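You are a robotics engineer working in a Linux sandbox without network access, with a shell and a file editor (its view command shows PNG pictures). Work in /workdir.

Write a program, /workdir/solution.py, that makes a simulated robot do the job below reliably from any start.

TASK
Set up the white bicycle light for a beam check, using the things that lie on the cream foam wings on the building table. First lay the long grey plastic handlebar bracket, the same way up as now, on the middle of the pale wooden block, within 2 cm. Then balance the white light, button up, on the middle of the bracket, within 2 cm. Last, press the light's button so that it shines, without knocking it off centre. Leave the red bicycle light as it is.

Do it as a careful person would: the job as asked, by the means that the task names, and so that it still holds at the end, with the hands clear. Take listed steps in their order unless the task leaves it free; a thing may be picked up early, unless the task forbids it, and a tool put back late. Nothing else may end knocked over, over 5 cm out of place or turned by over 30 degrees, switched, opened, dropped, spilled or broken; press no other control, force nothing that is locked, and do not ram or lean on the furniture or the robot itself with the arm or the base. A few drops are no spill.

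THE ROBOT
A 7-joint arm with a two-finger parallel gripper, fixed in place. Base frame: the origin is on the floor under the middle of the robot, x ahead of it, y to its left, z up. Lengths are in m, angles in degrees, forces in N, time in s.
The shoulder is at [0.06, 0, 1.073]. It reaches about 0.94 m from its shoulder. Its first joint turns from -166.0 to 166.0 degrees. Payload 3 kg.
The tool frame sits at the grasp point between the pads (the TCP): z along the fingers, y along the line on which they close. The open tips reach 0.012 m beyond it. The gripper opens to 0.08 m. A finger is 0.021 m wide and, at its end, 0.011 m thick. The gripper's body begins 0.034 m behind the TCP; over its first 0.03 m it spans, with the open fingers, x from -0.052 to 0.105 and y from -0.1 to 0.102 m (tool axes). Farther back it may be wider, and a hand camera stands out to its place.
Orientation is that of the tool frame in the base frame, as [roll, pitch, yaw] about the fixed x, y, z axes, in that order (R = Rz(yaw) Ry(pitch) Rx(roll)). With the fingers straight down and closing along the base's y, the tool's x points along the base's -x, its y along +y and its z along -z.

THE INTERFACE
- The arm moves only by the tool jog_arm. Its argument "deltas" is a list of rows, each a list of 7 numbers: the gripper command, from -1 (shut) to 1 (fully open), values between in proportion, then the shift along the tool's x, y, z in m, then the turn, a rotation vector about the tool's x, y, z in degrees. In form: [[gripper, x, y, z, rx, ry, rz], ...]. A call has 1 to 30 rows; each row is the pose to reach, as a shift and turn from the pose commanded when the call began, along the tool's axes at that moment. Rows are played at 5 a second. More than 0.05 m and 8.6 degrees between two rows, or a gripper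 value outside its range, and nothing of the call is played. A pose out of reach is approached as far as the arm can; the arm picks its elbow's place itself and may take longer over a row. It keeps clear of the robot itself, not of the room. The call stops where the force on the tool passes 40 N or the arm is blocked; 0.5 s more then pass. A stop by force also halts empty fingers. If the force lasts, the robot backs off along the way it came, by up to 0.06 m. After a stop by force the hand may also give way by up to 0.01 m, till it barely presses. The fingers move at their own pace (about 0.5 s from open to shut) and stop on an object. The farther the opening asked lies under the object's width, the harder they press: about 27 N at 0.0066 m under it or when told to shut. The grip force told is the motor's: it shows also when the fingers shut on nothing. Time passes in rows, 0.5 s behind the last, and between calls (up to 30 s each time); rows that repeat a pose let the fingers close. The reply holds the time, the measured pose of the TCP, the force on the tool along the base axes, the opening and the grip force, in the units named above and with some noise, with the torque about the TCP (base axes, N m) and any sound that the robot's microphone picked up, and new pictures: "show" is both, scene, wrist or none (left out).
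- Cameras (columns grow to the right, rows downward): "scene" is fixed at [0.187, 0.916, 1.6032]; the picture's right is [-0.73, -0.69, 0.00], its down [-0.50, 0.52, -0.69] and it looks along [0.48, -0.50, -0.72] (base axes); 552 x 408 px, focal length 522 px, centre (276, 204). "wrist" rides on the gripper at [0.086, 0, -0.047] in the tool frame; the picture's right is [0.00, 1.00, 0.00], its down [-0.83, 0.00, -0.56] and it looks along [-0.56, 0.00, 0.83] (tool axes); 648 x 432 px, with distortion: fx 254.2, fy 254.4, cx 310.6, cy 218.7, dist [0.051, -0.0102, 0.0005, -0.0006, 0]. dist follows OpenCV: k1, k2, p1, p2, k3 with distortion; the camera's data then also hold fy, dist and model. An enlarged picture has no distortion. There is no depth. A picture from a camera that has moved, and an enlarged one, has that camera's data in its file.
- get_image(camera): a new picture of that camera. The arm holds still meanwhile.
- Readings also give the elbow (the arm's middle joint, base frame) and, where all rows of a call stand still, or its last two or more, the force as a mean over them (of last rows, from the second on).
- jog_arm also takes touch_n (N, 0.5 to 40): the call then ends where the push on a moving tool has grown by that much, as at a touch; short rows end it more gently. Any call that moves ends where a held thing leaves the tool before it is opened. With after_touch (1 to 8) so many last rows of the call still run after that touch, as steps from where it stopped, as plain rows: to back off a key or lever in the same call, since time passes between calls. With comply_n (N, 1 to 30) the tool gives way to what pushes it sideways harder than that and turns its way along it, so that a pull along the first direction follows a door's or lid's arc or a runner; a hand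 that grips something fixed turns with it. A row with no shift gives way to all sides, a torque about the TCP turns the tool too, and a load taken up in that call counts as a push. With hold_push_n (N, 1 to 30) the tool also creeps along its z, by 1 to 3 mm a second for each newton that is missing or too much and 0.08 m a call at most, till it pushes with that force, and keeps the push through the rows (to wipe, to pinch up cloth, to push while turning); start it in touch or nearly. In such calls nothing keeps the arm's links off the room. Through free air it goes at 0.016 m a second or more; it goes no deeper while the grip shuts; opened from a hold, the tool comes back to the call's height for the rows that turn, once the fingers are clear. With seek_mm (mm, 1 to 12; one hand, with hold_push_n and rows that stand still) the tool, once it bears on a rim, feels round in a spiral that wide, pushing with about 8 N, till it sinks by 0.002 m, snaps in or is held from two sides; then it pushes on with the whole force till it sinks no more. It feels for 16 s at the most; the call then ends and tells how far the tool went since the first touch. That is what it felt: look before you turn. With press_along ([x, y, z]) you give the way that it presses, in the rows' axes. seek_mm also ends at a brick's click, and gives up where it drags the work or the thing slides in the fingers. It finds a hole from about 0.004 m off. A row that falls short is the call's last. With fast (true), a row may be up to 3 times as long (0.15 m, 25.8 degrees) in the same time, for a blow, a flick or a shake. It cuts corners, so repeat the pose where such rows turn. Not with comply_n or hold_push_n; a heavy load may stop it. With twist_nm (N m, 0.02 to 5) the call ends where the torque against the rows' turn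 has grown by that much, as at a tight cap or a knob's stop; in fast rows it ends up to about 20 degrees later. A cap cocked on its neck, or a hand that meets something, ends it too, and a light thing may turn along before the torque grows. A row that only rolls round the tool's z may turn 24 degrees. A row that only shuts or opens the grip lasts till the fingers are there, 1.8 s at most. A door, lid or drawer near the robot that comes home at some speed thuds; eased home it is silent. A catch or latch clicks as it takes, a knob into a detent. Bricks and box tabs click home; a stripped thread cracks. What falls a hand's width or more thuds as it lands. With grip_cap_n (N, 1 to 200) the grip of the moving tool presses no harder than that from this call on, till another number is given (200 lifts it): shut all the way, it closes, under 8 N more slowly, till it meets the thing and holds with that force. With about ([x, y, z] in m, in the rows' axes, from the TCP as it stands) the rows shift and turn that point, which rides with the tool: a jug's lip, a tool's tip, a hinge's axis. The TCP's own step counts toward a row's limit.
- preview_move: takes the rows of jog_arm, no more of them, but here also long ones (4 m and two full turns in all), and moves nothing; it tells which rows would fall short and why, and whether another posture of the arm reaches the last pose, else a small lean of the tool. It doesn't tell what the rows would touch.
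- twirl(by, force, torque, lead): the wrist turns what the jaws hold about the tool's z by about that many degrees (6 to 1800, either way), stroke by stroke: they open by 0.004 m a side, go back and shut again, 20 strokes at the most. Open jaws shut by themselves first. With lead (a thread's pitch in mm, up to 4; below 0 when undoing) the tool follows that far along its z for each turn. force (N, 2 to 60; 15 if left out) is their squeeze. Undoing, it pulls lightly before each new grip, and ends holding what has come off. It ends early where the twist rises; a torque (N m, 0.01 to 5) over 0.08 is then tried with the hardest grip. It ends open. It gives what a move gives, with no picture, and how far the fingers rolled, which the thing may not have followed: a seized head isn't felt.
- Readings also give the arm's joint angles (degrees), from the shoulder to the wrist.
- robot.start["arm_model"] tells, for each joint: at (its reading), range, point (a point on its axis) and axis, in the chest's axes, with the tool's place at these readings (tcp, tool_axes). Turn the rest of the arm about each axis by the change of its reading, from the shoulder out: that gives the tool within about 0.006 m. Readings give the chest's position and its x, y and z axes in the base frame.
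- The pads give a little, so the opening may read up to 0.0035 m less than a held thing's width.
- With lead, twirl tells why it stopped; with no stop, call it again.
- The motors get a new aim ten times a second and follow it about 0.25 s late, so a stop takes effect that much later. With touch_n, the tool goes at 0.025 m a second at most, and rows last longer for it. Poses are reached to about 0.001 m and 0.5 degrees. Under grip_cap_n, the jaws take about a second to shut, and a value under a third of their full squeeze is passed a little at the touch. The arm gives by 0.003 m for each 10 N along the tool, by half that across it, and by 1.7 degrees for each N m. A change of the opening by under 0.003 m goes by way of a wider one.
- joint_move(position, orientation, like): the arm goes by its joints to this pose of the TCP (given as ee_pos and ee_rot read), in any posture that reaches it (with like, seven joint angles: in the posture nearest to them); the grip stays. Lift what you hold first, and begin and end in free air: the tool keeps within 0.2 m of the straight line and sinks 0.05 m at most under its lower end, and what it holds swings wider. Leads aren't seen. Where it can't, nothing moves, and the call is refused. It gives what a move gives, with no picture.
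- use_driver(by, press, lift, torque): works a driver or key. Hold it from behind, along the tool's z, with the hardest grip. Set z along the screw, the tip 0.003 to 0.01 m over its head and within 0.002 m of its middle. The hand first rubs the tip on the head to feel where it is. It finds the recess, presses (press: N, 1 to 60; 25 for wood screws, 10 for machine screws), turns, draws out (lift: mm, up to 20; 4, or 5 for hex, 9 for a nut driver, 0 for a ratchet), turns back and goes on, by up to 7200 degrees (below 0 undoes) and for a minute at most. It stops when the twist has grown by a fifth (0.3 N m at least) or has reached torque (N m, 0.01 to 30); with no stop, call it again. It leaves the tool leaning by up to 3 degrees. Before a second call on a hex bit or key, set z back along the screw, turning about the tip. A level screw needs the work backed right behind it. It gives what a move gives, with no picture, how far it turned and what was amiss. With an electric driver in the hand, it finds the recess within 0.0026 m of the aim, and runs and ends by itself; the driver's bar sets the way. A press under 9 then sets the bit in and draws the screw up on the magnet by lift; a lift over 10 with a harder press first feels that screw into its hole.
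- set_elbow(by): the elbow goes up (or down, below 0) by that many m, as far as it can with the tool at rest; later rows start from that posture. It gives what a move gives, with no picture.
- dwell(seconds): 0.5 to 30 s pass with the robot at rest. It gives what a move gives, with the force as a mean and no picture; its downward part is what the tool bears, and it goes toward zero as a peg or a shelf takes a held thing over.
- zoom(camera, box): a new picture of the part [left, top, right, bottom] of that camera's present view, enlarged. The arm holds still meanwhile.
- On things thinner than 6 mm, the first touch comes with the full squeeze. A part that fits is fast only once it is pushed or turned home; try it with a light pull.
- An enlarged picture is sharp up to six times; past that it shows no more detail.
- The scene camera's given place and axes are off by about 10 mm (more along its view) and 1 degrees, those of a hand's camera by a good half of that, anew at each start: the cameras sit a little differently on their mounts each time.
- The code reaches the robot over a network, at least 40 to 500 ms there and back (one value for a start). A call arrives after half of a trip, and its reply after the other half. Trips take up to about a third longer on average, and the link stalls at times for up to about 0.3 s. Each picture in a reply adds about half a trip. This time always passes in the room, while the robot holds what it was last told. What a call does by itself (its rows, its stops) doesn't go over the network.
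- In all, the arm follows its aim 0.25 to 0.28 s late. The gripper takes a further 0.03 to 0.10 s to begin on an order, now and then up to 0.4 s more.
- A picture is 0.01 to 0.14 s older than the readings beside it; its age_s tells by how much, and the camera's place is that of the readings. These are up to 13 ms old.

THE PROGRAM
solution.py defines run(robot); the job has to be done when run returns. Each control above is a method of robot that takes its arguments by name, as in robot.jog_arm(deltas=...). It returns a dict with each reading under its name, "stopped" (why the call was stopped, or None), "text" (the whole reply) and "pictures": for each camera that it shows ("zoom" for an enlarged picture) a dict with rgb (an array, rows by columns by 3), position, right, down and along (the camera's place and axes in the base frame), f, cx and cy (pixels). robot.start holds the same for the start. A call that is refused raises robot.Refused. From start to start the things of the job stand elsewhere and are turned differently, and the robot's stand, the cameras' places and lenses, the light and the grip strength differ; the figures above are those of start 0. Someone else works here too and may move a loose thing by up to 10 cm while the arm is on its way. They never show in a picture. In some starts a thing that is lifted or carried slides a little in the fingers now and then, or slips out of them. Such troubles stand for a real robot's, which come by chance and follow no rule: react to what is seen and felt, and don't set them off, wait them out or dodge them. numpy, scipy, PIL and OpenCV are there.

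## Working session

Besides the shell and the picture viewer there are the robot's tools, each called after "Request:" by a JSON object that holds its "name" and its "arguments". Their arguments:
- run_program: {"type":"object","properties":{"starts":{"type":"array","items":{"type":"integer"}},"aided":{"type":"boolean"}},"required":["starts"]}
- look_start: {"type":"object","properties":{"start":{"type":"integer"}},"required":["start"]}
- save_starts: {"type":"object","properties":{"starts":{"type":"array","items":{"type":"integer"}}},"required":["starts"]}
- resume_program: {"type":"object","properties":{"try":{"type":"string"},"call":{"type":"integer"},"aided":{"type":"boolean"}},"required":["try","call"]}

Start 0 reads:
clock: 0.0
ee_pos: [0.3274, 0.358, 1.1416]
ee_rot: [180.0, 0.0, 180.0]
wrist_force: [0.0, 0.8, 0.0]
wrist_torque: [-0.01, -0.03, 0.0]
grip_width: 0.08
grip_force: 0.1
joint angles: [52.0, -20.0, 1.1, 129.4, 0.4, 70.7, 52.9]
elbow: [0.0386, -0.0238, 1.3984]
chest position: [0.0001, -0.0, 1.0729]
chest axes: [[1.0, 0.0, 0.0], [0.0, 1.0, 0.0], [0.0, 0.0, 1.0]]
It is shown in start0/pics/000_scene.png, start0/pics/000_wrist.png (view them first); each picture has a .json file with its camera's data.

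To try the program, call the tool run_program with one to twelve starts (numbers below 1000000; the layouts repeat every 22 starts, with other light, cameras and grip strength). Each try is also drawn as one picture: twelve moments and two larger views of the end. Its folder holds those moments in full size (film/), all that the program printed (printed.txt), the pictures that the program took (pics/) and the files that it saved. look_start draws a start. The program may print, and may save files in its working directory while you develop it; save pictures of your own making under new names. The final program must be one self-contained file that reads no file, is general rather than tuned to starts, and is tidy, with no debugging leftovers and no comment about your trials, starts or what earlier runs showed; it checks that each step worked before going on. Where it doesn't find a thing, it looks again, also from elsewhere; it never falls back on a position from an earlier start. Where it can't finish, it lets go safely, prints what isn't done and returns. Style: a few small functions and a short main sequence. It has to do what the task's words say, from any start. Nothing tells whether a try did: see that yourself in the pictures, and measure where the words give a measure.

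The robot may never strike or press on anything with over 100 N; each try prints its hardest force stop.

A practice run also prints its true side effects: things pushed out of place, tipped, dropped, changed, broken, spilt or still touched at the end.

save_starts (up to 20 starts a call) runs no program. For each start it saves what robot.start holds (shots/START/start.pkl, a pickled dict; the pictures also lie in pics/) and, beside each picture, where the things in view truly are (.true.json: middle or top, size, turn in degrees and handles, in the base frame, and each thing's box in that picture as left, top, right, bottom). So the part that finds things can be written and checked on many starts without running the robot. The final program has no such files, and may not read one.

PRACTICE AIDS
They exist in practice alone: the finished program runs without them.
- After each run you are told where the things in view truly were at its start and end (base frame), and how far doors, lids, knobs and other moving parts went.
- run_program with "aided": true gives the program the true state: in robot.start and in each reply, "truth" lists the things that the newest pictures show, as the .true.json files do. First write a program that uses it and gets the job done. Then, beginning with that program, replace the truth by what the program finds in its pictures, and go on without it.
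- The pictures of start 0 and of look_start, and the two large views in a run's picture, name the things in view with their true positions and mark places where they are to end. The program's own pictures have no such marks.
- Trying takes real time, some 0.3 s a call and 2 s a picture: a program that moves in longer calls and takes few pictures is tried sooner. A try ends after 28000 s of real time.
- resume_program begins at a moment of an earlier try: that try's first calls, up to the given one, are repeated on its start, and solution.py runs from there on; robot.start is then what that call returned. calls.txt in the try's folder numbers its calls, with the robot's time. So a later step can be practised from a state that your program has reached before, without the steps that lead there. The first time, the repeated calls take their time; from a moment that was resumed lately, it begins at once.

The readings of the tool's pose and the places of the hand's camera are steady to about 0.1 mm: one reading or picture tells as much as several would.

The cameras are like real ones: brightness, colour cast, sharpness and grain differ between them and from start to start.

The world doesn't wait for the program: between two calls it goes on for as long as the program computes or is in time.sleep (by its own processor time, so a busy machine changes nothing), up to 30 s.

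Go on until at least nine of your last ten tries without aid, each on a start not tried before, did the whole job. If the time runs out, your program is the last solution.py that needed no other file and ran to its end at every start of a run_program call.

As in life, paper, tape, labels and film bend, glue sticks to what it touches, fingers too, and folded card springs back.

```bash
cd /workdir; ls -laR . | head -50; cat start0/pics/*.json; nproc; python3 -c "import cv2, scipy, numpy; print(cv2.__version__, scipy.__version__, numpy.__version__)"; pip list 2>/dev/null
```

```text
.:
total 16
drwxr-xr-x  4 agent agent 4096 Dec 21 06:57 .
drwxr-xr-x 22 root  root  4096 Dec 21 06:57 ..
drwxr-xr-x  2 agent agent 4096 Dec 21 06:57 pics
drwxr-xr-x  3 agent agent 4096 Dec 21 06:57 start0

./pics:
total 8
drwxr-xr-x 2 agent agent 4096 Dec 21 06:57 .
drwxr-xr-x 4 agent agent 4096 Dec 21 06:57 ..

./start0:
total 12
drwxr-xr-x 3 agent agent 4096 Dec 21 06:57 .
drwxr-xr-x 4 agent agent 4096 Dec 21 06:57 ..
drwxr-xr-x 2 agent agent 4096 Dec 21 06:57 pics

./start0/pics:
total 716
drwxr-xr-x 2 agent agent   4096 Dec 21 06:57 .
drwxr-xr-x 3 agent agent   4096 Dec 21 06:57 ..
-rw-r--r-- 1 agent agent    195 Jan  1  1970 000_scene.json
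-rw-r--r-- 1 agent agent 333122 Jan  1  1970 000_scene.png
-rw-r--r-- 1 agent agent    274 Jan  1  1970 000_wrist.json
-rw-r--r-- 1 agent agent 377651 Jan  1  1970 000_wrist.png
{"position": [0.187, 0.916, 1.6032], "right": [-0.726, -0.6877, 0.0], "down": [-0.4965, 0.5242, -0.6919], "along": [0.4758, -0.5023, -0.722], "f": 522.4, "cx": 276.0, "cy": 204.0, "age_s": 0.102}{"position": [0.2428, 0.3584, 1.189], "right": [-0.0007, 1.0, -0.0014], "down": [0.8269, 0.0014, 0.5624], "along": [0.5624, -0.0007, -0.8269], "f": 254.2, "cx": 310.6, "cy": 218.7, "fy": 254.4, "dist": [0.051, -0.0102, 0.0005, -0.0006, 0], "model": "radial", "age_s": 0.121}2
4.12.0 1.16.1 2.3.5
```

View /workdir/start0/pics/000_scene.png

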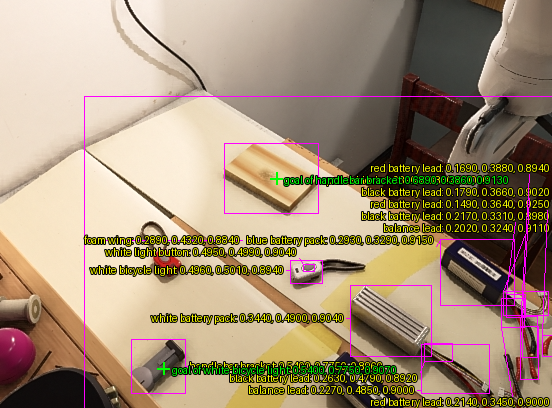

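View /workdir/start0/pics/000_wrist.png

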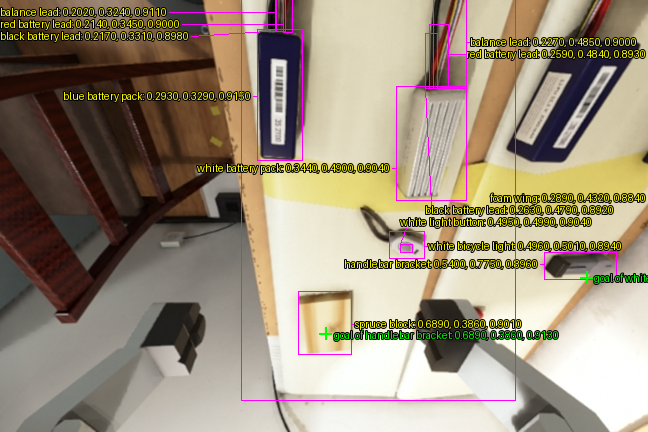

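Request:
{"name": "save_starts", "arguments": {"starts": [0,1,2,3,4,5,6,7,8,9,10,11,12,13,14,15,16,17,18,19]}}

```text
shots/0: start.pkl, pics/000_scene.true.json, pics/000_wrist.true.json
shots/1: start.pkl, pics/000_scene.true.json, pics/000_wrist.true.json
shots/2: start.pkl, pics/000_scene.true.json, pics/000_wrist.true.json
shots/3: start.pkl, pics/000_scene.true.json, pics/000_wrist.true.json
shots/4: start.pkl, pics/000_scene.true.json, pics/000_wrist.true.json
shots/5: start.pkl, pics/000_scene.true.json, pics/000_wrist.true.json
shots/6: start.pkl, pics/000_scene.true.json, pics/000_wrist.true.json
shots/7: start.pkl, pics/000_scene.true.json, pics/000_wrist.true.json
shots/8: start.pkl, pics/000_scene.true.json, pics/000_wrist.true.json
shots/9: start.pkl, pics/000_scene.true.json, pics/000_wrist.true.json
shots/10: start.pkl, pics/000_scene.true.json, pics/000_wrist.true.json
shots/11: start.pkl, pics/000_scene.true.json, pics/000_wrist.true.json
shots/12: start.pkl, pics/000_scene.true.json, pics/000_wrist.true.json
shots/13: start.pkl, pics/000_scene.true.json, pics/000_wrist.true.json
shots/14: start.pkl, pics/000_scene.true.json, pics/000_wrist.true.json
shots/15: start.pkl, pics/000_scene.true.json, pics/000_wrist.true.json
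shots/16: start.pkl, pics/000_scene.true.json, pics/000_wrist.true.json
shots/17: start.pkl, pics/000_scene.true.json, pics/000_wrist.true.json
shots/18: start.pkl, pics/000_scene.true.json, pics/000_wrist.true.json
shots/19: start.pkl, pics/000_scene.true.json, pics/000_wrist.true.json
```

```bash
cd /workdir; ls shots shots/0 shots/0/pics; cat shots/0/pics/*scene.true.json
```

```text
shots:
0
1
10
11
12
13
14
15
16
17
18
19
2
3
4
5
6
7
8
9

shots/0:
pics
start.pkl

shots/0/pics:
000_scene.json
000_scene.png
000_scene.true.json
000_wrist.json
000_wrist.png
000_wrist.true.json
{"time_s": 0.0, "things": [{"name": "handlebar bracket", "centre": [0.54, 0.775, 0.896], "size": [0.085, 0.036, 0.022], "yaw": -90.0, "tilt": 3, "foot_top_z": [0.883, 0.909], "box": [131, 339, 185, 393]}, {"name": "spruce block", "centre": [0.689, 0.386, 0.901], "size": [0.16, 0.09, 0.018], "yaw": 4.0, "tilt": 3, "foot_top_z": [0.889, 0.912], "box": [224, 143, 318, 213]}, {"name": "white bicycle light", "centre": [0.496, 0.501, 0.894], "size": [0.05, 0.031, 0.017], "yaw": -121.0, "tilt": 3, "foot_top_z": [0.884, 0.904], "box": [290, 260, 322, 283]}, {"name": "white light button", "centre": [0.495, 0.499, 0.904], "handles": [[0.495, 0.499, 0.905]], "moves": "slides", "axis": [0.0, -0.05, -1.0], "now": -0.0, "shut_open": [0.0, 0.001], "box": [303, 264, 314, 271]}, {"name": "blue battery pack", "centre": [0.293, 0.329, 0.915], "size": [0.037, 0.106, 0.042], "yaw": -96.0, "tilt": 3, "foot_top_z": [0.893, 0.937], "box": [440, 239, 514, 305]}, {"name": "foam wing", "centre": [0.289, 0.432, 0.884], "size": [0.294, 1.498, 0.024], "yaw": -90.0, "tilt": 0, "foot_top_z": [0.872, 0.896], "box": [84, 96, 552, 408]}, {"name": "balance lead", "centre": [0.202, 0.324, 0.911], "moves": "turns", "axis": [-0.56, 0.83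, 0.0], "pivot": [0.243, 0.333, 0.907], "now": -0.1, "shut_open": [-80.0, 80.0], "box": [503, 291, 548, 315]}, {"name": "red battery lead", "centre": [0.214, 0.345, 0.9], "moves": "turns", "axis": [0.38, 0.92, 0.0], "pivot": [0.243, 0.337, 0.901], "now": -0.5, "shut_open": [-70.0, 70.0], "box": [501, 298, 524, 327]}, {"name": "black battery lead", "centre": [0.217, 0.331, 0.898], "moves": "turns", "axis": [0.35, 0.94, 0.0], "pivot": [0.242, 0.325, 0.9], "now": -0.3, "shut_open": [-70.0, 70.0], "box": [506, 294, 525, 317]}, {"name": "white battery pack", "centre": [0.344, 0.49, 0.904], "size": [0.039, 0.116, 0.037], "yaw": -88.0, "tilt": 3, "foot_top_z": [0.885, 0.924], "box": [350, 285, 431, 356]}, {"name": "red battery lead", "centre": [0.149, 0.364, 0.925], "moves": "turns", "axis": [0.0, 0.0, 1.0], "pivot": [0.126, 0.338, 0.926], "now": -0.0, "shut_open": [-80.0, 80.0], "box": [542, 335, 552, 356]}, {"name": "black battery lead", "centre": [0.179, 0.366, 0.902], "moves": "turns", "axis": [0.0, 0.0, 1.0], "pivot": [0.2, 0.341, 0.897], "now": 0.0, "shut_open": [-80.0, 80.0], "box": [522, 316, 537, 357]}, {"name": "black battery lead", "centre": [0.263, 0.479, 0.892], "moves": "turns", "axis": [-0.11, 0.99, 0.0], "pivot": [0.289, 0.481, 0.892], "now": -0.4, "shut_open": [-70.0, 70.0], "box": [424, 343, 452, 361]}, {"name": "red battery lead", "centre": [0.259, 0.484, 0.893], "moves": "turns", "axis": [0.02, 1.0, 0.0], "pivot": [0.289, 0.485, 0.894], "now": -0.6, "shut_open": [-70.0, 70.0]}, {"name": "balance lead", "centre": [0.227, 0.485, 0.9], "moves": "turns", "axis": [-0.05, 1.0, 0.0], "pivot": [0.289, 0.488, 0.9], "now": -0.9, "shut_open": [-80.0, 80.0], "box": [421, 344, 489, 393]}, {"name": "red battery lead", "centre": [0.169, 0.388, 0.894], "moves": "turns", "axis":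 [-0.01, 0.0, 1.0], "pivot": [0.195, 0.358, 0.897], "now": 0.0, "shut_open": [-80.0, 80.0], "box": [520, 326, 538, 379]}]}
```

Request:
{"name": "save_starts", "arguments": {"starts": [20,21,22,23,24,25,26,27,28,29,30,31,32,33,34,35,36,37,38,39]}}

```text
shots/20: start.pkl, pics/000_scene.true.json, pics/000_wrist.true.json
shots/21: start.pkl, pics/000_scene.true.json, pics/000_wrist.true.json
shots/22: start.pkl, pics/000_scene.true.json, pics/000_wrist.true.json
shots/23: start.pkl, pics/000_scene.true.json, pics/000_wrist.true.json
shots/24: start.pkl, pics/000_scene.true.json, pics/000_wrist.true.json
shots/25: start.pkl, pics/000_scene.true.json, pics/000_wrist.true.json
shots/26: start.pkl, pics/000_scene.true.json, pics/000_wrist.true.json
shots/27: start.pkl, pics/000_scene.true.json, pics/000_wrist.true.json
shots/28: start.pkl, pics/000_scene.true.json, pics/000_wrist.true.json
shots/29: start.pkl, pics/000_scene.true.json, pics/000_wrist.true.json
shots/30: start.pkl, pics/000_scene.true.json, pics/000_wrist.true.json
shots/31: start.pkl, pics/000_scene.true.json, pics/000_wrist.true.json
shots/32: start.pkl, pics/000_scene.true.json, pics/000_wrist.true.json
shots/33: start.pkl, pics/000_scene.true.json, pics/000_wrist.true.json
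shots/34: start.pkl, pics/000_scene.true.json, pics/000_wrist.true.json
shots/35: start.pkl, pics/000_scene.true.json, pics/000_wrist.true.json
shots/36: start.pkl, pics/000_scene.true.json, pics/000_wrist.true.json
shots/37: start.pkl, pics/000_scene.true.json, pics/000_wrist.true.json
shots/38: start.pkl, pics/000_scene.true.json, pics/000_wrist.true.json
shots/39: start.pkl, pics/000_scene.true.json, pics/000_wrist.true.json
```

```bash
cd /workdir; cat > tab.py <<'E'
import json,pickle,sys,glob,os
for s in sorted(int(x) for x in os.listdir('shots')):
    st=pickle.load(open(f'shots/{s}/start.pkl','rb'))
    T={}
    for c in ('scene','wrist'):
        for t in json.load(open(f'shots/{s}/pics/000_{c}.true.json'))['things']:
            T.setdefault(t['name'],t)
    print(s,st['ee_pos'],st['ee_rot'],st['pictures']['scene']['position'],st['pictures']['scene']['f'])
    for n in T:
        if 'lead' in n: continue
        t=T[n]
        print('    ',n,t['centre'],t.get('size'),t.get('yaw'),t.get('tilt'),t.get('foot_top_z'))
E
python3 tab.py | head -220; python3 -c "
import pickle
s=pickle.load(open('shots/0/start.pkl','rb'))
for k,v in s.items():
    if k!='pictures': print(k,repr(v))
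print({k:v for k,v in s['pictures']['wrist'].items() if k!='rgb'})
"
```

```text
0 [0.3274, 0.358, 1.1416] [180.0, 0.0, 180.0] [0.187  0.916  1.6032] 522.4
     handlebar bracket [0.54, 0.775, 0.896] [0.085, 0.036, 0.022] -90.0 3 [0.883, 0.909]
     spruce block [0.689, 0.386, 0.901] [0.16, 0.09, 0.018] 4.0 3 [0.889, 0.912]
     white bicycle light [0.496, 0.501, 0.894] [0.05, 0.031, 0.017] -121.0 3 [0.884, 0.904]
     white light button [0.495, 0.499, 0.904] None None None None
     blue battery pack [0.293, 0.329, 0.915] [0.037, 0.106, 0.042] -96.0 3 [0.893, 0.937]
     foam wing [0.289, 0.432, 0.884] [0.294, 1.498, 0.024] -90.0 0 [0.872, 0.896]
     white battery pack [0.344, 0.49, 0.904] [0.039, 0.116, 0.037] -88.0 3 [0.885, 0.924]
1 [0.502, 0.0648, 1.1682] [-180.0, 0.0, -180.0] [-0.3379  0.5165  1.8266] 560.5
     handlebar bracket [0.499, 0.735, 0.898] [0.085, 0.036, 0.022] -90.0 3 [0.885, 0.911]
     spruce block [0.703, 0.38, 0.901] [0.16, 0.09, 0.018] -177.0 3 [0.89, 0.912]
     white bicycle light [0.539, 0.315, 0.903] [0.05, 0.031, 0.017] -156.0 1 [0.894, 0.912]
     white light button [0.536, 0.314, 0.913] None None None None
     rubber strap [0.488, 0.297, 0.895] None None None None
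     blue battery pack [0.293, 0.329, 0.915] [0.037, 0.106, 0.042] -96.0 3 [0.893, 0.937]
2 [0.435, 0.1418, 1.1375] [-180.0, 0.0, 180.0] [0.4801 0.9524 1.6536] 491.0
     handlebar bracket [0.454, 0.7, 0.902] [0.085, 0.036, 0.022] -90.0 3 [0.889, 0.915]
     spruce block [0.779, 0.436, 0.901] [0.16, 0.09, 0.018] -176.0 3 [0.89, 0.912]
     white bicycle light [0.451, 0.473, 0.898] [0.05, 0.031, 0.017] -146.0 3 [0.888, 0.908]
     white light button [0.448, 0.472, 0.908] None None None None
     blue battery pack [0.293, 0.379, 0.915] [0.037, 0.106, 0.042] -96.0 3 [0.893, 0.937]
     rubber strap [0.403, 0.446, 0.894] None None None None
     foam wing [0.289, 0.482, 0.884] [0.294, 1.498, 0.024] -90.0 0 [0.872, 0.896]
3 [0.3843, 0.0885, 1.1536] [180.0, 0.0, 180.0] [0.3368 0.6059 1.4398] 560.5
     handlebar bracket [0.963, 0.132, 0.896] [0.085, 0.036, 0.022] -135.0 3 [0.883, 0.909]
     spruce block [0.743, -0.162, 0.9] [0.16, 0.09, 0.018] -45.0 3 [0.888, 0.911]
     white bicycle light [0.775, -0.066, 0.894] [0.05, 0.031, 0.017] 86.0 3 [0.884, 0.904]
     white light button [0.776, -0.062, 0.904] None None None None
     blue battery pack [0.44, 0.026, 0.915] [0.037, 0.106, 0.042] -141.0 3 [0.893, 0.937]
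4 [0.3286, 0.4531, 1.1054] [180.0, 0.0, -180.0] [0.7354 1.051  1.4372] 560.5
     handlebar bracket [0.404, 0.659, 0.902] [0.085, 0.036, 0.022] -90.0 3 [0.889, 0.915]
     spruce block [0.659, 0.398, 0.9] [0.16, 0.09, 0.018] -2.0 3 [0.889, 0.912]
     white bicycle light [0.563, 0.497, 0.895] [0.05, 0.031, 0.017] 62.0 3 [0.885, 0.904]
     white light button [0.564, 0.5, 0.904] None None None None
     white battery pack [0.344, 0.49, 0.904] [0.039, 0.116, 0.037] -88.0 3 [0.885, 0.924]
     foam wing [0.289, 0.432, 0.884] [0.294, 1.498, 0.024] -90.0 0 [0.872, 0.896]
     blue battery pack [0.293, 0.329, 0.915] [0.037, 0.106, 0.042] -96.0 3 [0.893, 0.937]
     fibreboard building board [0.372, 0.555, 0.874] [0.584, 1.075, 0.012] -90.0 0 [0.868, 0.88]
5 [0.3154, 0.4624, 1.1043] [180.0, 0.0, -180.0] [0.689  1.0444 1.4582] 524.9
     handlebar bracket [0.491, 0.633, 0.903] [0.085, 0.036, 0.022] -90.0 3 [0.89, 0.916]
     spruce block [0.64, 0.41, 0.9] [0.16, 0.09, 0.018] 0.0 3 [0.888, 0.911]
     white bicycle light [0.523, 0.338, 0.902] [0.05, 0.031, 0.017] 97.0 3 [0.893, 0.912]
     white light button [0.522, 0.342, 0.912] None None None None
     white battery pack [0.344, 0.49, 0.904] [0.039, 0.116, 0.037] -88.0 3 [0.885, 0.924]
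     foam wing [0.289, 0.432, 0.884] [0.294, 1.498, 0.024] -90.0 0 [0.872, 0.896]
     blue battery pack [0.293, 0.329, 0.915] [0.037, 0.106, 0.042] -96.0 3 [0.893, 0.937]
     fibreboard building board [0.372, 0.555, 0.874] [0.584, 1.075, 0.012] -90.0 0 [0.868, 0.88]
6 [0.2899, 0.479, 1.1172] [-180.0, 0.0, -180.0] [0.6494 1.0356 1.5456] 511.7
     handlebar bracket [0.574, 0.675, 0.901] [0.085, 0.036, 0.022] -90.0 3 [0.888, 0.914]
     spruce block [0.693, 0.437, 0.898] [0.16, 0.09, 0.018] -158.0 3 [0.886, 0.911]
     white bicycle light [0.473, 0.515, 0.893] [0.05, 0.031, 0.017] -14.0 3 [0.884, 0.903]
     white light button [0.476, 0.514, 0.903] None None None None
     white battery pack [0.344, 0.489, 0.904] [0.039, 0.116, 0.037] -88.0 3 [0.885, 0.924]
     blue battery pack [0.303, 0.607, 0.914] [0.038, 0.103, 0.042] -94.0 3 [0.892, 0.936]
     foam wing [0.289, 0.432, 0.884] [0.294, 1.498, 0.024] -90.0 0 [0.872, 0.896]
7 [0.425, 0.0641, 1.1941] [-180.0, 0.0, 180.0] [-0.0506  0.4556  1.5858] 467.1
     handlebar bracket [0.493, 0.682, 0.9] [0.085, 0.036, 0.022] -90.0 3 [0.887, 0.914]
     spruce block [0.807, 0.468, 0.897] [0.16, 0.09, 0.018] 93.0 3 [0.884, 0.91]
     white bicycle light [0.522, 0.329, 0.903] [0.05, 0.031, 0.017] 164.0 3 [0.893, 0.912]
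     white light button [0.519, 0.331, 0.912] None None None None
     blue battery pack [0.393, 0.329, 0.915] [0.037, 0.106, 0.042] -96.0 3 [0.893, 0.937]
     rubber strap [0.471, 0.348, 0.896] None None None None
8 [0.3875, 0.098, 1.1656] [-180.0, 0.0, 180.0] [ 0.3109 -0.3551  1.615 ] 560.5
     handlebar bracket [0.97, 0.132, 0.898] [0.085, 0.036, 0.022] -135.0 3 [0.885, 0.912]
     spruce block [0.808, -0.181, 0.9] [0.16, 0.09, 0.018] -42.0 3 [0.889, 0.912]
     white bicycle light [0.71, -0.086, 0.9] [0.05, 0.031, 0.017] 21.0 3 [0.89, 0.91]
     white light button [0.713, -0.085, 0.909] None None None None
     blue battery pack [0.511, 0.026, 0.915] [0.037, 0.106, 0.042] -141.0 3 [0.893, 0.937]
     silver battery pack marked 5 [0.324, 0.222, 0.91] [0.039, 0.113, 0.035] -137.0 3 [0.892, 0.929]
9 [0.0475, 0.4475, 1.1658] [-180.0, 0.0, 180.0] [ 0.6949 -0.0698  1.6207] 510.3
     handlebar bracket [0.392, 0.693, 0.902] [0.085, 0.036, 0.022] -90.0 3 [0.889, 0.916]
     spruce block [0.704, 0.452, 0.9] [0.16, 0.09, 0.018] -14.0 3 [0.888, 0.912]
     white bicycle light [0.46, 0.457, 0.899] [0.05, 0.031, 0.017] -83.0 3 [0.889, 0.909]
     white light button [0.461, 0.455, 0.909] None None None None
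     silver battery pack marked 5 [0.022, 0.386, 0.91] [0.039, 0.113, 0.035] -92.0 3 [0.892, 0.929]
     silver battery pack marked 7 [0.06, 0.538, 0.903] [0.039, 0.121, 0.035] -88.0 3 [0.884, 0.921]
10 [0.3519, 0.3353, 1.1095] [-180.0, 0.0, 180.0] [0.558  1.0034 1.6296] 437.4
     handlebar bracket [0.611, 0.694, 0.903] [0.085, 0.036, 0.022] -90.0 3 [0.89, 0.916]
     spruce block [0.556, 0.476, 0.899] [0.16, 0.09, 0.018] -167.0 3 [0.887, 0.91]
     white bicycle light [0.392, 0.383, 0.902] [0.05, 0.031, 0.017] 144.0 3 [0.892, 0.912]
     white light button [0.389, 0.385, 0.912] None None None None
     blue battery pack [0.293, 0.379, 0.915] [0.037, 0.106, 0.042] -96.0 3 [0.893, 0.937]
     rubber strap [0.35, 0.418, 0.895] None None None None
     foam wing [0.289, 0.482, 0.884] [0.294, 1.498, 0.024] -90.0 0 [0.872, 0.896]
     white battery pack [0.344, 0.539, 0.904] [0.039, 0.116, 0.037] -88.0 3 [0.885, 0.924]
11 [0.3292, 0.3564, 1.1318] [180.0, 0.0, 180.0] [0.7419 0.969  1.6758] 449.5
     handlebar bracket [0.491, 0.778, 0.898] [0.085, 0.036, 0.022] -90.0 3 [0.885, 0.912]
     spruce block [0.662, 0.513, 0.897] [0.16, 0.09, 0.018] -24.0 3 [0.884, 0.91]
     white bicycle light [0.556, 0.376, 0.903] [0.05, 0.031, 0.017] 147.0 3 [0.893, 0.913]
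     white light button [0.554, 0.378, 0.913] None None None None
     blue battery pack [0.293, 0.379, 0.915] [0.037, 0.106, 0.042] -96.0 3 [0.893, 0.937]
     foam wing [0.289, 0.482, 0.884] [0.294, 1.498, 0.024] -90.0 0 [0.872, 0.896]
     white battery pack [0.344, 0.54, 0.904] [0.039, 0.116, 0.037] -88.0 3 [0.885, 0.924]
     rubber strap [0.513, 0.409, 0.896] None None None None
12 [0.3616, 0.3645, 1.1174] [180.0, 0.0, 180.0] [ 0.8275 -0.1548  1.5483] 505.5
     handlebar bracket [0.602, 0.751, 0.897] [0.085, 0.036, 0.022] -90.0 3 [0.884, 0.911]
     spruce block [0.789, 0.417, 0.899] [0.16, 0.09, 0.018] 179.0 3 [0.888, 0.911]
     white bicycle light [0.338, 0.427, 0.897] [0.05, 0.031, 0.017] -37.0 3 [0.888, 0.907]
     white light button [0.34, 0.426, 0.907] None None None None
     blue battery pack [0.343, 0.329, 0.915] [0.037, 0.106, 0.042] -96.0 3 [0.893, 0.937]
     rubber strap [0.379, 0.391, 0.894] None None None None
     foam wing [0.339, 0.432, 0.884] [0.294, 1.498, 0.024] -90.0 0 [0.872, 0.896]
     white battery pack [0.394, 0.489, 0.904] [0.039, 0.116, 0.037] -88.0 3 [0.885, 0.924]
13 [0.1531, 0.3531, 1.1938] [-180.0, 0.0, -180.0] [0.888  0.0788 1.5035] 516.7
     handlebar bracket [0.391, 0.647, 0.902] [0.085, 0.036, 0.022] -90.0 3 [0.889, 0.915]
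     spruce block [0.572, 0.484, 0.896] [0.16, 0.09, 0.018] 1.0 3 [0.884, 0.907]
     white bicycle light [0.471, 0.33, 0.903] [0.05, 0.031, 0.017] 1.0 3 [0.893, 0.912]
     white light button [0.474, 0.331, 0.912] None None None None
14 [0.4022, 0.3514, 1.1857] [180.0, 0.0, 180.0] [0.6924 1.0993 1.5587] 496.6
     handlebar bracket [0.576, 0.758, 0.897] [0.085, 0.036, 0.022] -90.0 3 [0.884, 0.91]
     spruce block [0.698, 0.448, 0.898] [0.16, 0.09, 0.018] 173.0 3 [0.886, 0.91]
     white bicycle light [0.625, 0.329, 0.903] [0.05, 0.031, 0.017] 5.0 3 [0.894, 0.912]
     white light button [0.628, 0.329, 0.913] None None None None
     blue battery pack [0.293, 0.329, 0.915] [0.037, 0.106, 0.042] -96.0 3 [0.893, 0.937]
     foam wing [0.289, 0.432, 0.884] [0.294, 1.498, 0.024] -90.0 0 [0.872, 0.896]
     white battery pack [0.344, 0.49, 0.904] [0.039, 0.116, 0.037] -88.0 3 [0.885, 0.924]
15 [0.3388, 0.3473, 1.1391] [-180.0, 0.0, -180.0] [0.5822 0.0372 1.6694] 518.9
     handlebar bracket [0.516, 0.662, 0.902] [0.085, 0.036, 0.022] -90.0 3 [0.889, 0.915]
     spruce block [0.663, 0.393, 0.9] [0.16, 0.09, 0.018] 11.0 3 [0.889, 0.912]
     white bicycle light [0.525, 0.412, 0.899] [0.05, 0.031, 0.017] 79.0 3 [0.889, 0.909]
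     white light button [0.526, 0.416, 0.908] None None None None
     blue battery pack [0.293, 0.329, 0.915] [0.037, 0.106, 0.042] -96.0 3 [0.893, 0.937]
     foam wing [0.289, 0.432, 0.884] [0.294, 1.498, 0.024] -90.0 0 [0.872, 0.896]
     white battery pack [0.344, 0.49, 0.904] [0.039, 0.116, 0.037] -88.0 3 [0.885, 0.924]
16 [0.3993, 0.3846, 1.1578] [-180.0, 0.0, -180.0] [0.2242 0.9167 1.6632] 560.5
     handlebar bracket [0.61, 0.663, 0.902] [0.085, 0.036, 0.022] -90.0 3 [0.889, 0.915]
     spruce block [0.602, 0.46, 0.897] [0.16, 0.09, 0.018] 161.0 3 [0.884, 0.909]
     white bicycle light [0.39, 0.417, 0.898] [0.05, 0.031, 0.017] -157.0 3 [0.888, 0.908]
     white light button [0.387, 0.416, 0.908] None None None None
     blue battery pack [0.293, 0.329, 0.915] [0.037, 0.106, 0.042] -96.0 3 [0.893, 0.937]
     rubber strap [0.339, 0.399, 0.893] None None None None
     foam wing [0.289, 0.432, 0.884] [0.294, 1.498, 0.024] -90.0 0 [0.872, 0.896]
     white battery pack [0.344, 0.49, 0.904] [0.039, 0.116, 0.037] -88.0 3 [0.885, 0.924]
17 [0.4223, 0.3344, 1.1204] [-180.0, 0.0, -180.0] [0.7202 0.9615 1.7402] 486.0
     handlebar bracket [0.434, 0.739, 0.9] [0.085, 0.036, 0.022] -90.0 3 [0.887, 0.913]
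     spruce block [0.782, 0.514, 0.897] [0.16, 0.09, 0.018] -179.0 3 [0.886, 0.908]
     white bicycle light [0.467, 0.377, 0.903] [0.05, 0.031, 0.017] 47.0 3 [0.893, 0.913]
     white light button [0.469, 0.38, 0.912] None None None None
     blue battery pack [0.293, 0.379, 0.915] [0.037, 0.106, 0.042] -96.0 3 [0.893, 0.937]
     rubber strap [0.507, 0.414, 0.896] None None None None
     foam wing [0.289, 0.482, 0.884] [0.294, 1.498, 0.024] -90.0 0 [0.872, 0.896]
     white battery pack [0.344, 0.54, 0.904] [0.039, 0.116, 0.037] -88.0 3 [0.885, 0.924]
18 [0.4645, 0.0527, 1.1012] [180.0, 0.0, -180.0] [0.8497 1.0075 1.5691] 477.5
     handlebar bracket [0.572, 0.726, 0.901] [0.085, 0.036, 0.022] -90.0 3 [0.888, 0.914]
     spruce block [0.753, 0.501, 0.898] [0.16, 0.09, 0.018] -169.0 3 [0.886, 0.909]
     white bicycle light [0.558, 0.391, 0.902] [0.05, 0.031, 0.017] -82.0 3 [0.892, 0.912]
     white light button [0.559, 0.389, 0.912] None None None None
     rubber strap [0.562, 0.337, 0.895] None None None None
     blue battery pack [0.343, 0.379, 0.915] [0.037, 0.106, 0.042] -96.0 3 [0.893, 0.937]
19 [0.3676, -0.4204, 1.1283] [-180.0, 0.0, 180.0] [ 1.0586 -0.8953  1.6108] 560.5
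     handlebar bracket [0.766, -0.566, 0.897] [0.085, 0.036, 0.022] 180.0 3 [0.884, 0.91]
     spruce block [0.427, -0.789, 0.899] [0.16, 0.09, 0.018] -103.0 3 [0.887, 0.911]
     white bicycle light [0.467, -0.454, 0.896] [0.05, 0.031, 0.017] -139.0 3 [0.886, 0.906]
     white light button [0.466, -0.456, 0.906] None None None None
     rubber strap [0.424, -0.487, 0.893] None None None None
     blue battery pack [0.329, -0.293, 0.915] [0.037, 0.106, 0.042] 174.0 3 [0.893, 0.937]
     foam wing [0.432, -0.289, 0.884] [0.294, 1.498, 0.024] 180.0 0 [0.872, 0.896]
     white battery pack [0.489, -0.344, 0.904] [0.039, 0.116, 0.037] -178.0 3 [0.885, 0.924]
20 [0.4023, 0.2118, 1.1657] [-180.0, 0.0, -180.0] [0.0402 0.6611 1.5902] 531.7
     handlebar bracket [0.434, 0.659, 0.902] [0.085, 0.036, 0.022] -90.0 3 [0.889, 0.915]
     spruce block [0.675, 0.404, 0.9] [0.16, 0.09, 0.018] -5.0 3 [0.888, 0.912]
     white bicycle light [0.552, 0.494, 0.895] [0.05, 0.031, 0.017] -125.0 3 [0.885, 0.905]
     white light button [0.55, 0.492, 0.905] None None None None
     blue battery pack [0.293, 0.329, 0.915] [0.037, 0.106, 0.042] -96.0 3 [0.893, 0.937]
     foam wing [0.289, 0.432, 0.884] [0.294, 1.498, 0.024] -90.0 0 [0.872, 0.896]
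     rubber strap [0.518, 0.451, 0.891] None None None None
     white battery pack [0.344, 0.489, 0.904] [0.039, 0.116, 0.037] -88.0 3 [0.885, 0.924]
21 [0.3964, 0.2796, 1.1128] [180.0, 0.0, -180.0] [0.2495 1.0071 1.6588] 533.0
     handlebar bracket [0.511, 0.749, 0.9] [0.085, 0.036, 0.022] -90.0 3 [0.887, 0.913]
     spruce block [0.759, 0.523, 0.897] [0.16, 0.09, 0.018] -6.0 3 [0.885, 0.908]
     white bicycle light [0.454, 0.463, 0.898] [0.05, 0.031, 0.017] 75.0 3 [0.888, 0.908]
     white light button [0.454, 0.467, 0.908] None None None None
     blue battery pack [0.343, 0.379, 0.915] [0.037, 0.106, 0.042] -96.0 3 [0.893, 0.937]
     foam wing [0.339, 0.482, 0.884] [0.294, 1.498, 0.024] -90.0 0 [0.872, 0.896]
22 [0.4553, 0.1486, 1.1738] [-180.0, 0.0, -180.0] [0.4001 0.9739 1.6696] 452.8
     handlebar bracket [0.54, 0.775, 0.896] [0.085, 0.036, 0.022] -90.0 3 [0.883, 0.909]
     spruce block [0.689, 0.386, 0.901] [0.16, 0.09, 0.018] 4.0 3 [0.889, 0.912]
     white bicycle light [0.496, 0.5, 0.894] [0.05, 0.031, 0.017] -121.0 3 [0.884, 0.904]
     white light button [0.495, 0.498, 0.904] None None None None
     blue battery pack [0.293, 0.329, 0.915] [0.037, 0.106, 0.042] -96.0 3 [0.893, 0.937]
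     foam wing [0.289, 0.432, 0.884] [0.294, 1.498, 0.024] -90.0 0 [0.872, 0.896]
     rubber strap [0.465, 0.456, 0.891] None None None None
     white battery pack [0.344, 0.489, 0.904] [0.039, 0.116, 0.037] -88.0 3 [0.885, 0.924]
23 [0.5565, -0.0359, 1.1366] [180.0, 0.0, 180.0] [-0.1807  0.4906  1.5244] 473.8
     handlebar bracket [0.499, 0.735, 0.898] [0.085, 0.036, 0.022] -90.0 3 [0.885, 0.911]
     spruce block [0.703, 0.38, 0.901] [0.16, 0.09, 0.018] -177.0 3 [0.89, 0.912]
     white bicycle light [0.539, 0.315, 0.903] [0.05, 0.031, 0.017] -156.0 1 [0.894, 0.912]
     white light button [0.536, 0.314, 0.913] None None None None
     rubber strap [0.488, 0.297, 0.895] None None None None
24 [0.5539, 0.0581, 1.1905] [180.0, 0.0, 180.0] [0.8669 0.7994 1.7133] 539.8
     handlebar bracket [0.454, 0.7, 0.902] [0.085, 0.036, 0.022] -90.0 3 [0.889, 0.915]
     spruce block [0.779, 0.436, 0.901] [0.16, 0.09, 0.018] -176.0 3 [0.89, 0.912]
     white bicycle light [0.451, 0.473, 0.898] [0.05, 0.031, 0.017] -146.0 3 [0.888, 0.908]
     white light button [0.448, 0.472, 0.908] None None None None
25 [0.4612, 0.1862, 1.1272] [180.0, 0.0, 180.0] [ 0.1747 -0.5722  1.8323] 560.5
     handlebar bracket [0.963, 0.132, 0.896] [0.085, 0.036, 0.022] -135.0 3 [0.883, 0.909]
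     spruce block [0.743, -0.162, 0.9] [0.16, 0.09, 0.018] -45.0 3 [0.888, 0.911]
     white bicycle light [0.775, -0.066, 0.894] [0.05, 0.031, 0.017] 86.0 3 [0.884, 0.904]
     white light button [0.776, -0.062, 0.904] None None None None
26 [0.3, 0.3813, 1.1244] [-180.0, 0.0, 180.0] [0.8527 1.2132 1.7541] 560.5
     handlebar bracket [0.404, 0.659, 0.902] [0.085, 0.036, 0.022] -90.0 3 [0.889, 0.915]
     spruce block [0.659, 0.398, 0.9] [0.16, 0.09, 0.018] -2.0 3 [0.889, 0.912]
     white bicycle light [0.563, 0.497, 0.895] [0.05, 0.031, 0.017] 62.0 3 [0.885, 0.904]
     white light button [0.564, 0.5, 0.904] None None None None
     blue battery pack [0.293, 0.329, 0.915] [0.037, 0.106, 0.042] -96.0 3 [0.893, 0.937]
     foam wing [0.289, 0.432, 0.884] [0.294, 1.498, 0.024] -90.0 0 [0.872, 0.896]
     white battery pack [0.344, 0.489, 0.904] [0.039, 0.116, 0.037] -88.0 3 [0.885, 0.924]
27 [0.5259, 0.077, 1.0981] [180.0, 0.0, 180.0] [-0.3526  0.5527  1.7473] 560.5
     handlebar bracket [0.491, 0.633, 0.903] [0.085, 0.036, 0.022] -90.0 3 [0.89, 0.916]
     spruce block [0.64, 0.41, 0.9] [0.16, 0.09, 0.018] 0.0 3 [0.888, 0.911]
     white bicycle light [0.523, 0.338, 0.902] [0.05, 0.031, 0.017] 97.0 3 [0.893, 0.912]
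     white light button [0.522, 0.342, 0.912] None None None None
     rubber strap [0.52, 0.392, 0.894] None None None None
     blue battery pack [0.293, 0.329, 0.915] [0.037, 0.106, 0.042] -96.0 3 [0.893, 0.937]
     foam wing [0.289, 0.432, 0.884] [0.294, 1.498, 0.024] -90.0 0 [0.872, 0.896]
28 [0.0551, 0.5475, 1.1241] [-180.0, 0.0, -180.0] [0.9085 0.2769 1.7066] 392.0
     handlebar bracket [0.574, 0.675, 0.901] [0.085, 0.036, 0.022] -90.0 3 [0.888, 0.914]
     spruce block [0.693, 0.437, 0.898] [0.16, 0.09, 0.018] -158.0 3 [0.886, 0.911]
     white bicycle light [0.473, 0.515, 0.893] [0.05, 0.031, 0.017] -14.0 3 [0.884, 0.903]
     white light button [0.476, 0.514, 0.903] None None None None
stopped None
text 'clock: 0.0\nee_pos: [0.3274, 0.358, 1.1416]\nee_rot: [180.0, 0.0, 180.0]\nwrist_force: [0.0, 0.8, 0.0]\nwrist_torque: [-0.01, -0.03, 0.0]\ngrip_width: 0.08\ngrip_force: 0.1\njoint angles: [52.0, -20.0, 1.1, 129.4, 0.4, 70.7, 52.9]\nelbow: [0.0386, -0.0238, 1.3984]\nchest position: [0.0001, -0.0, 1.0729]\nchest axes: [[1.0, 0.0, 0.0], [0.0, 1.0, 0.0], [0.0, 0.0, 1.0]]'
clock 0.0
ee_pos [0.3274, 0.358, 1.1416]
ee_rot [180.0, 0.0, 180.0]
wrist_force [0.0, 0.8, 0.0]
wrist_torque [-0.01, -0.03, 0.0]
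grip_width 0.08
grip_force 0.1
joint angles [52.0, -20.0, 1.1, 129.4, 0.4, 70.7, 52.9]
elbow [0.0386, -0.0238, 1.3984]
chest position [0.0001, -0.0, 1.0729]
chest axes [[1.0, 0.0, 0.0], [0.0, 1.0, 0.0], [0.0, 0.0, 1.0]]
arm_model {'at': [52.01, -20.04, 1.08, 129.36, 0.39, 70.69, 52.9], 'range': [[-164.0, 164.0], [-99.0, 99.0], [-164.0, 164.0], [6.0, 174.0], [-164.0, 164.0], [-33.0, 179.0], [-209.0, 119.0]], 'point': [[0.06, 0.0, 0.0], [0.06, 0.0, 0.0], [-0.0067, -0.0854, 0.2969], [0.0398, -0.0233, 0.3251], [0.2744, 0.2878, 0.2759], [0.2744, 0.2878, 0.2759], [0.3275, 0.358, 0.1689]], 'axis': [[0.0, 0.0, 1.0], [-0.7882, 0.6155, 0.0], [-0.2109, -0.2701, 0.9394], [-0.7989, 0.6015, -0.0064], [0.5693, 0.7526, -0.3309], [-0.7975, 0.6033, 0.0], [-0.0001, -0.0002, -1.0]], 'slides': [False, False, False, False, False, False, False], 'tcp': [0.3275, 0.3579, 0.0689], 'tool_axes': [[-1.0, 0.0, 0.0001], [0.0, 1.0, -0.0002], [-0.0001, -0.0002, -1.0]]}
{'position': array([0.2428, 0.3584, 1.189 ]), 'right': array([-7.0e-04,  1.0e+00, -1.4e-03]), 'down': array([0.8269, 0.0014, 0.5624]), 'along': array([ 5.624e-01, -7.000e-04, -8.269e-01]), 'f': 254.2, 'cx': 310.6, 'cy': 218.7, 'fy': 254.4, 'dist': array([ 0.051 , -0.0102,  0.0005, -0.0006,  0.    ]), 'model': 'radial', 'age_s': 0.121}Exception ignored on flushing sys.stdout:
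BrokenPipeError: [Errno 32] Broken pipe
```

```bash
cd /workdir; mkdir -p v; cat > mont.py <<'E'
import pickle,numpy as np,cv2,sys
def mont(ims,cols,name,w=None):
    H=max(i.shape[0] for i in ims);W=max(i.shape[1] for i in ims)
    rows=(len(ims)+cols-1)//cols
    M=np.zeros((rows*H,cols*W,3),np.uint8)
    for k,i in enumerate(ims):
        if i.ndim==2: i=np.dstack([i]*3)
        M[(k//cols)*H:(k//cols)*H+i.shape[0],(k%cols)*W:(k%cols)*W+i.shape[1]]=i
    if w: M=cv2.resize(M,(w,int(M.shape[0]*w/M.shape[1])),interpolation=cv2.INTER_AREA)
    cv2.imwrite(name,M[...,::-1])
if __name__=='__main__':
  for c in ('scene','wrist'):
    for g in range(2):
        ims=[]
        for s in range(g*12,g*12+12):
            i=pickle.load(open(f'shots/{s}/start.pkl','rb'))['pictures'][c]['rgb'].copy()
            cv2.putText(i,str(s),(5,25),0,.8,(255,0,0),2);ims.append(i)
        mont(ims,3,f'v/{c}{g}.png')
E
python3 mont.py
```

```text
(no output)
```

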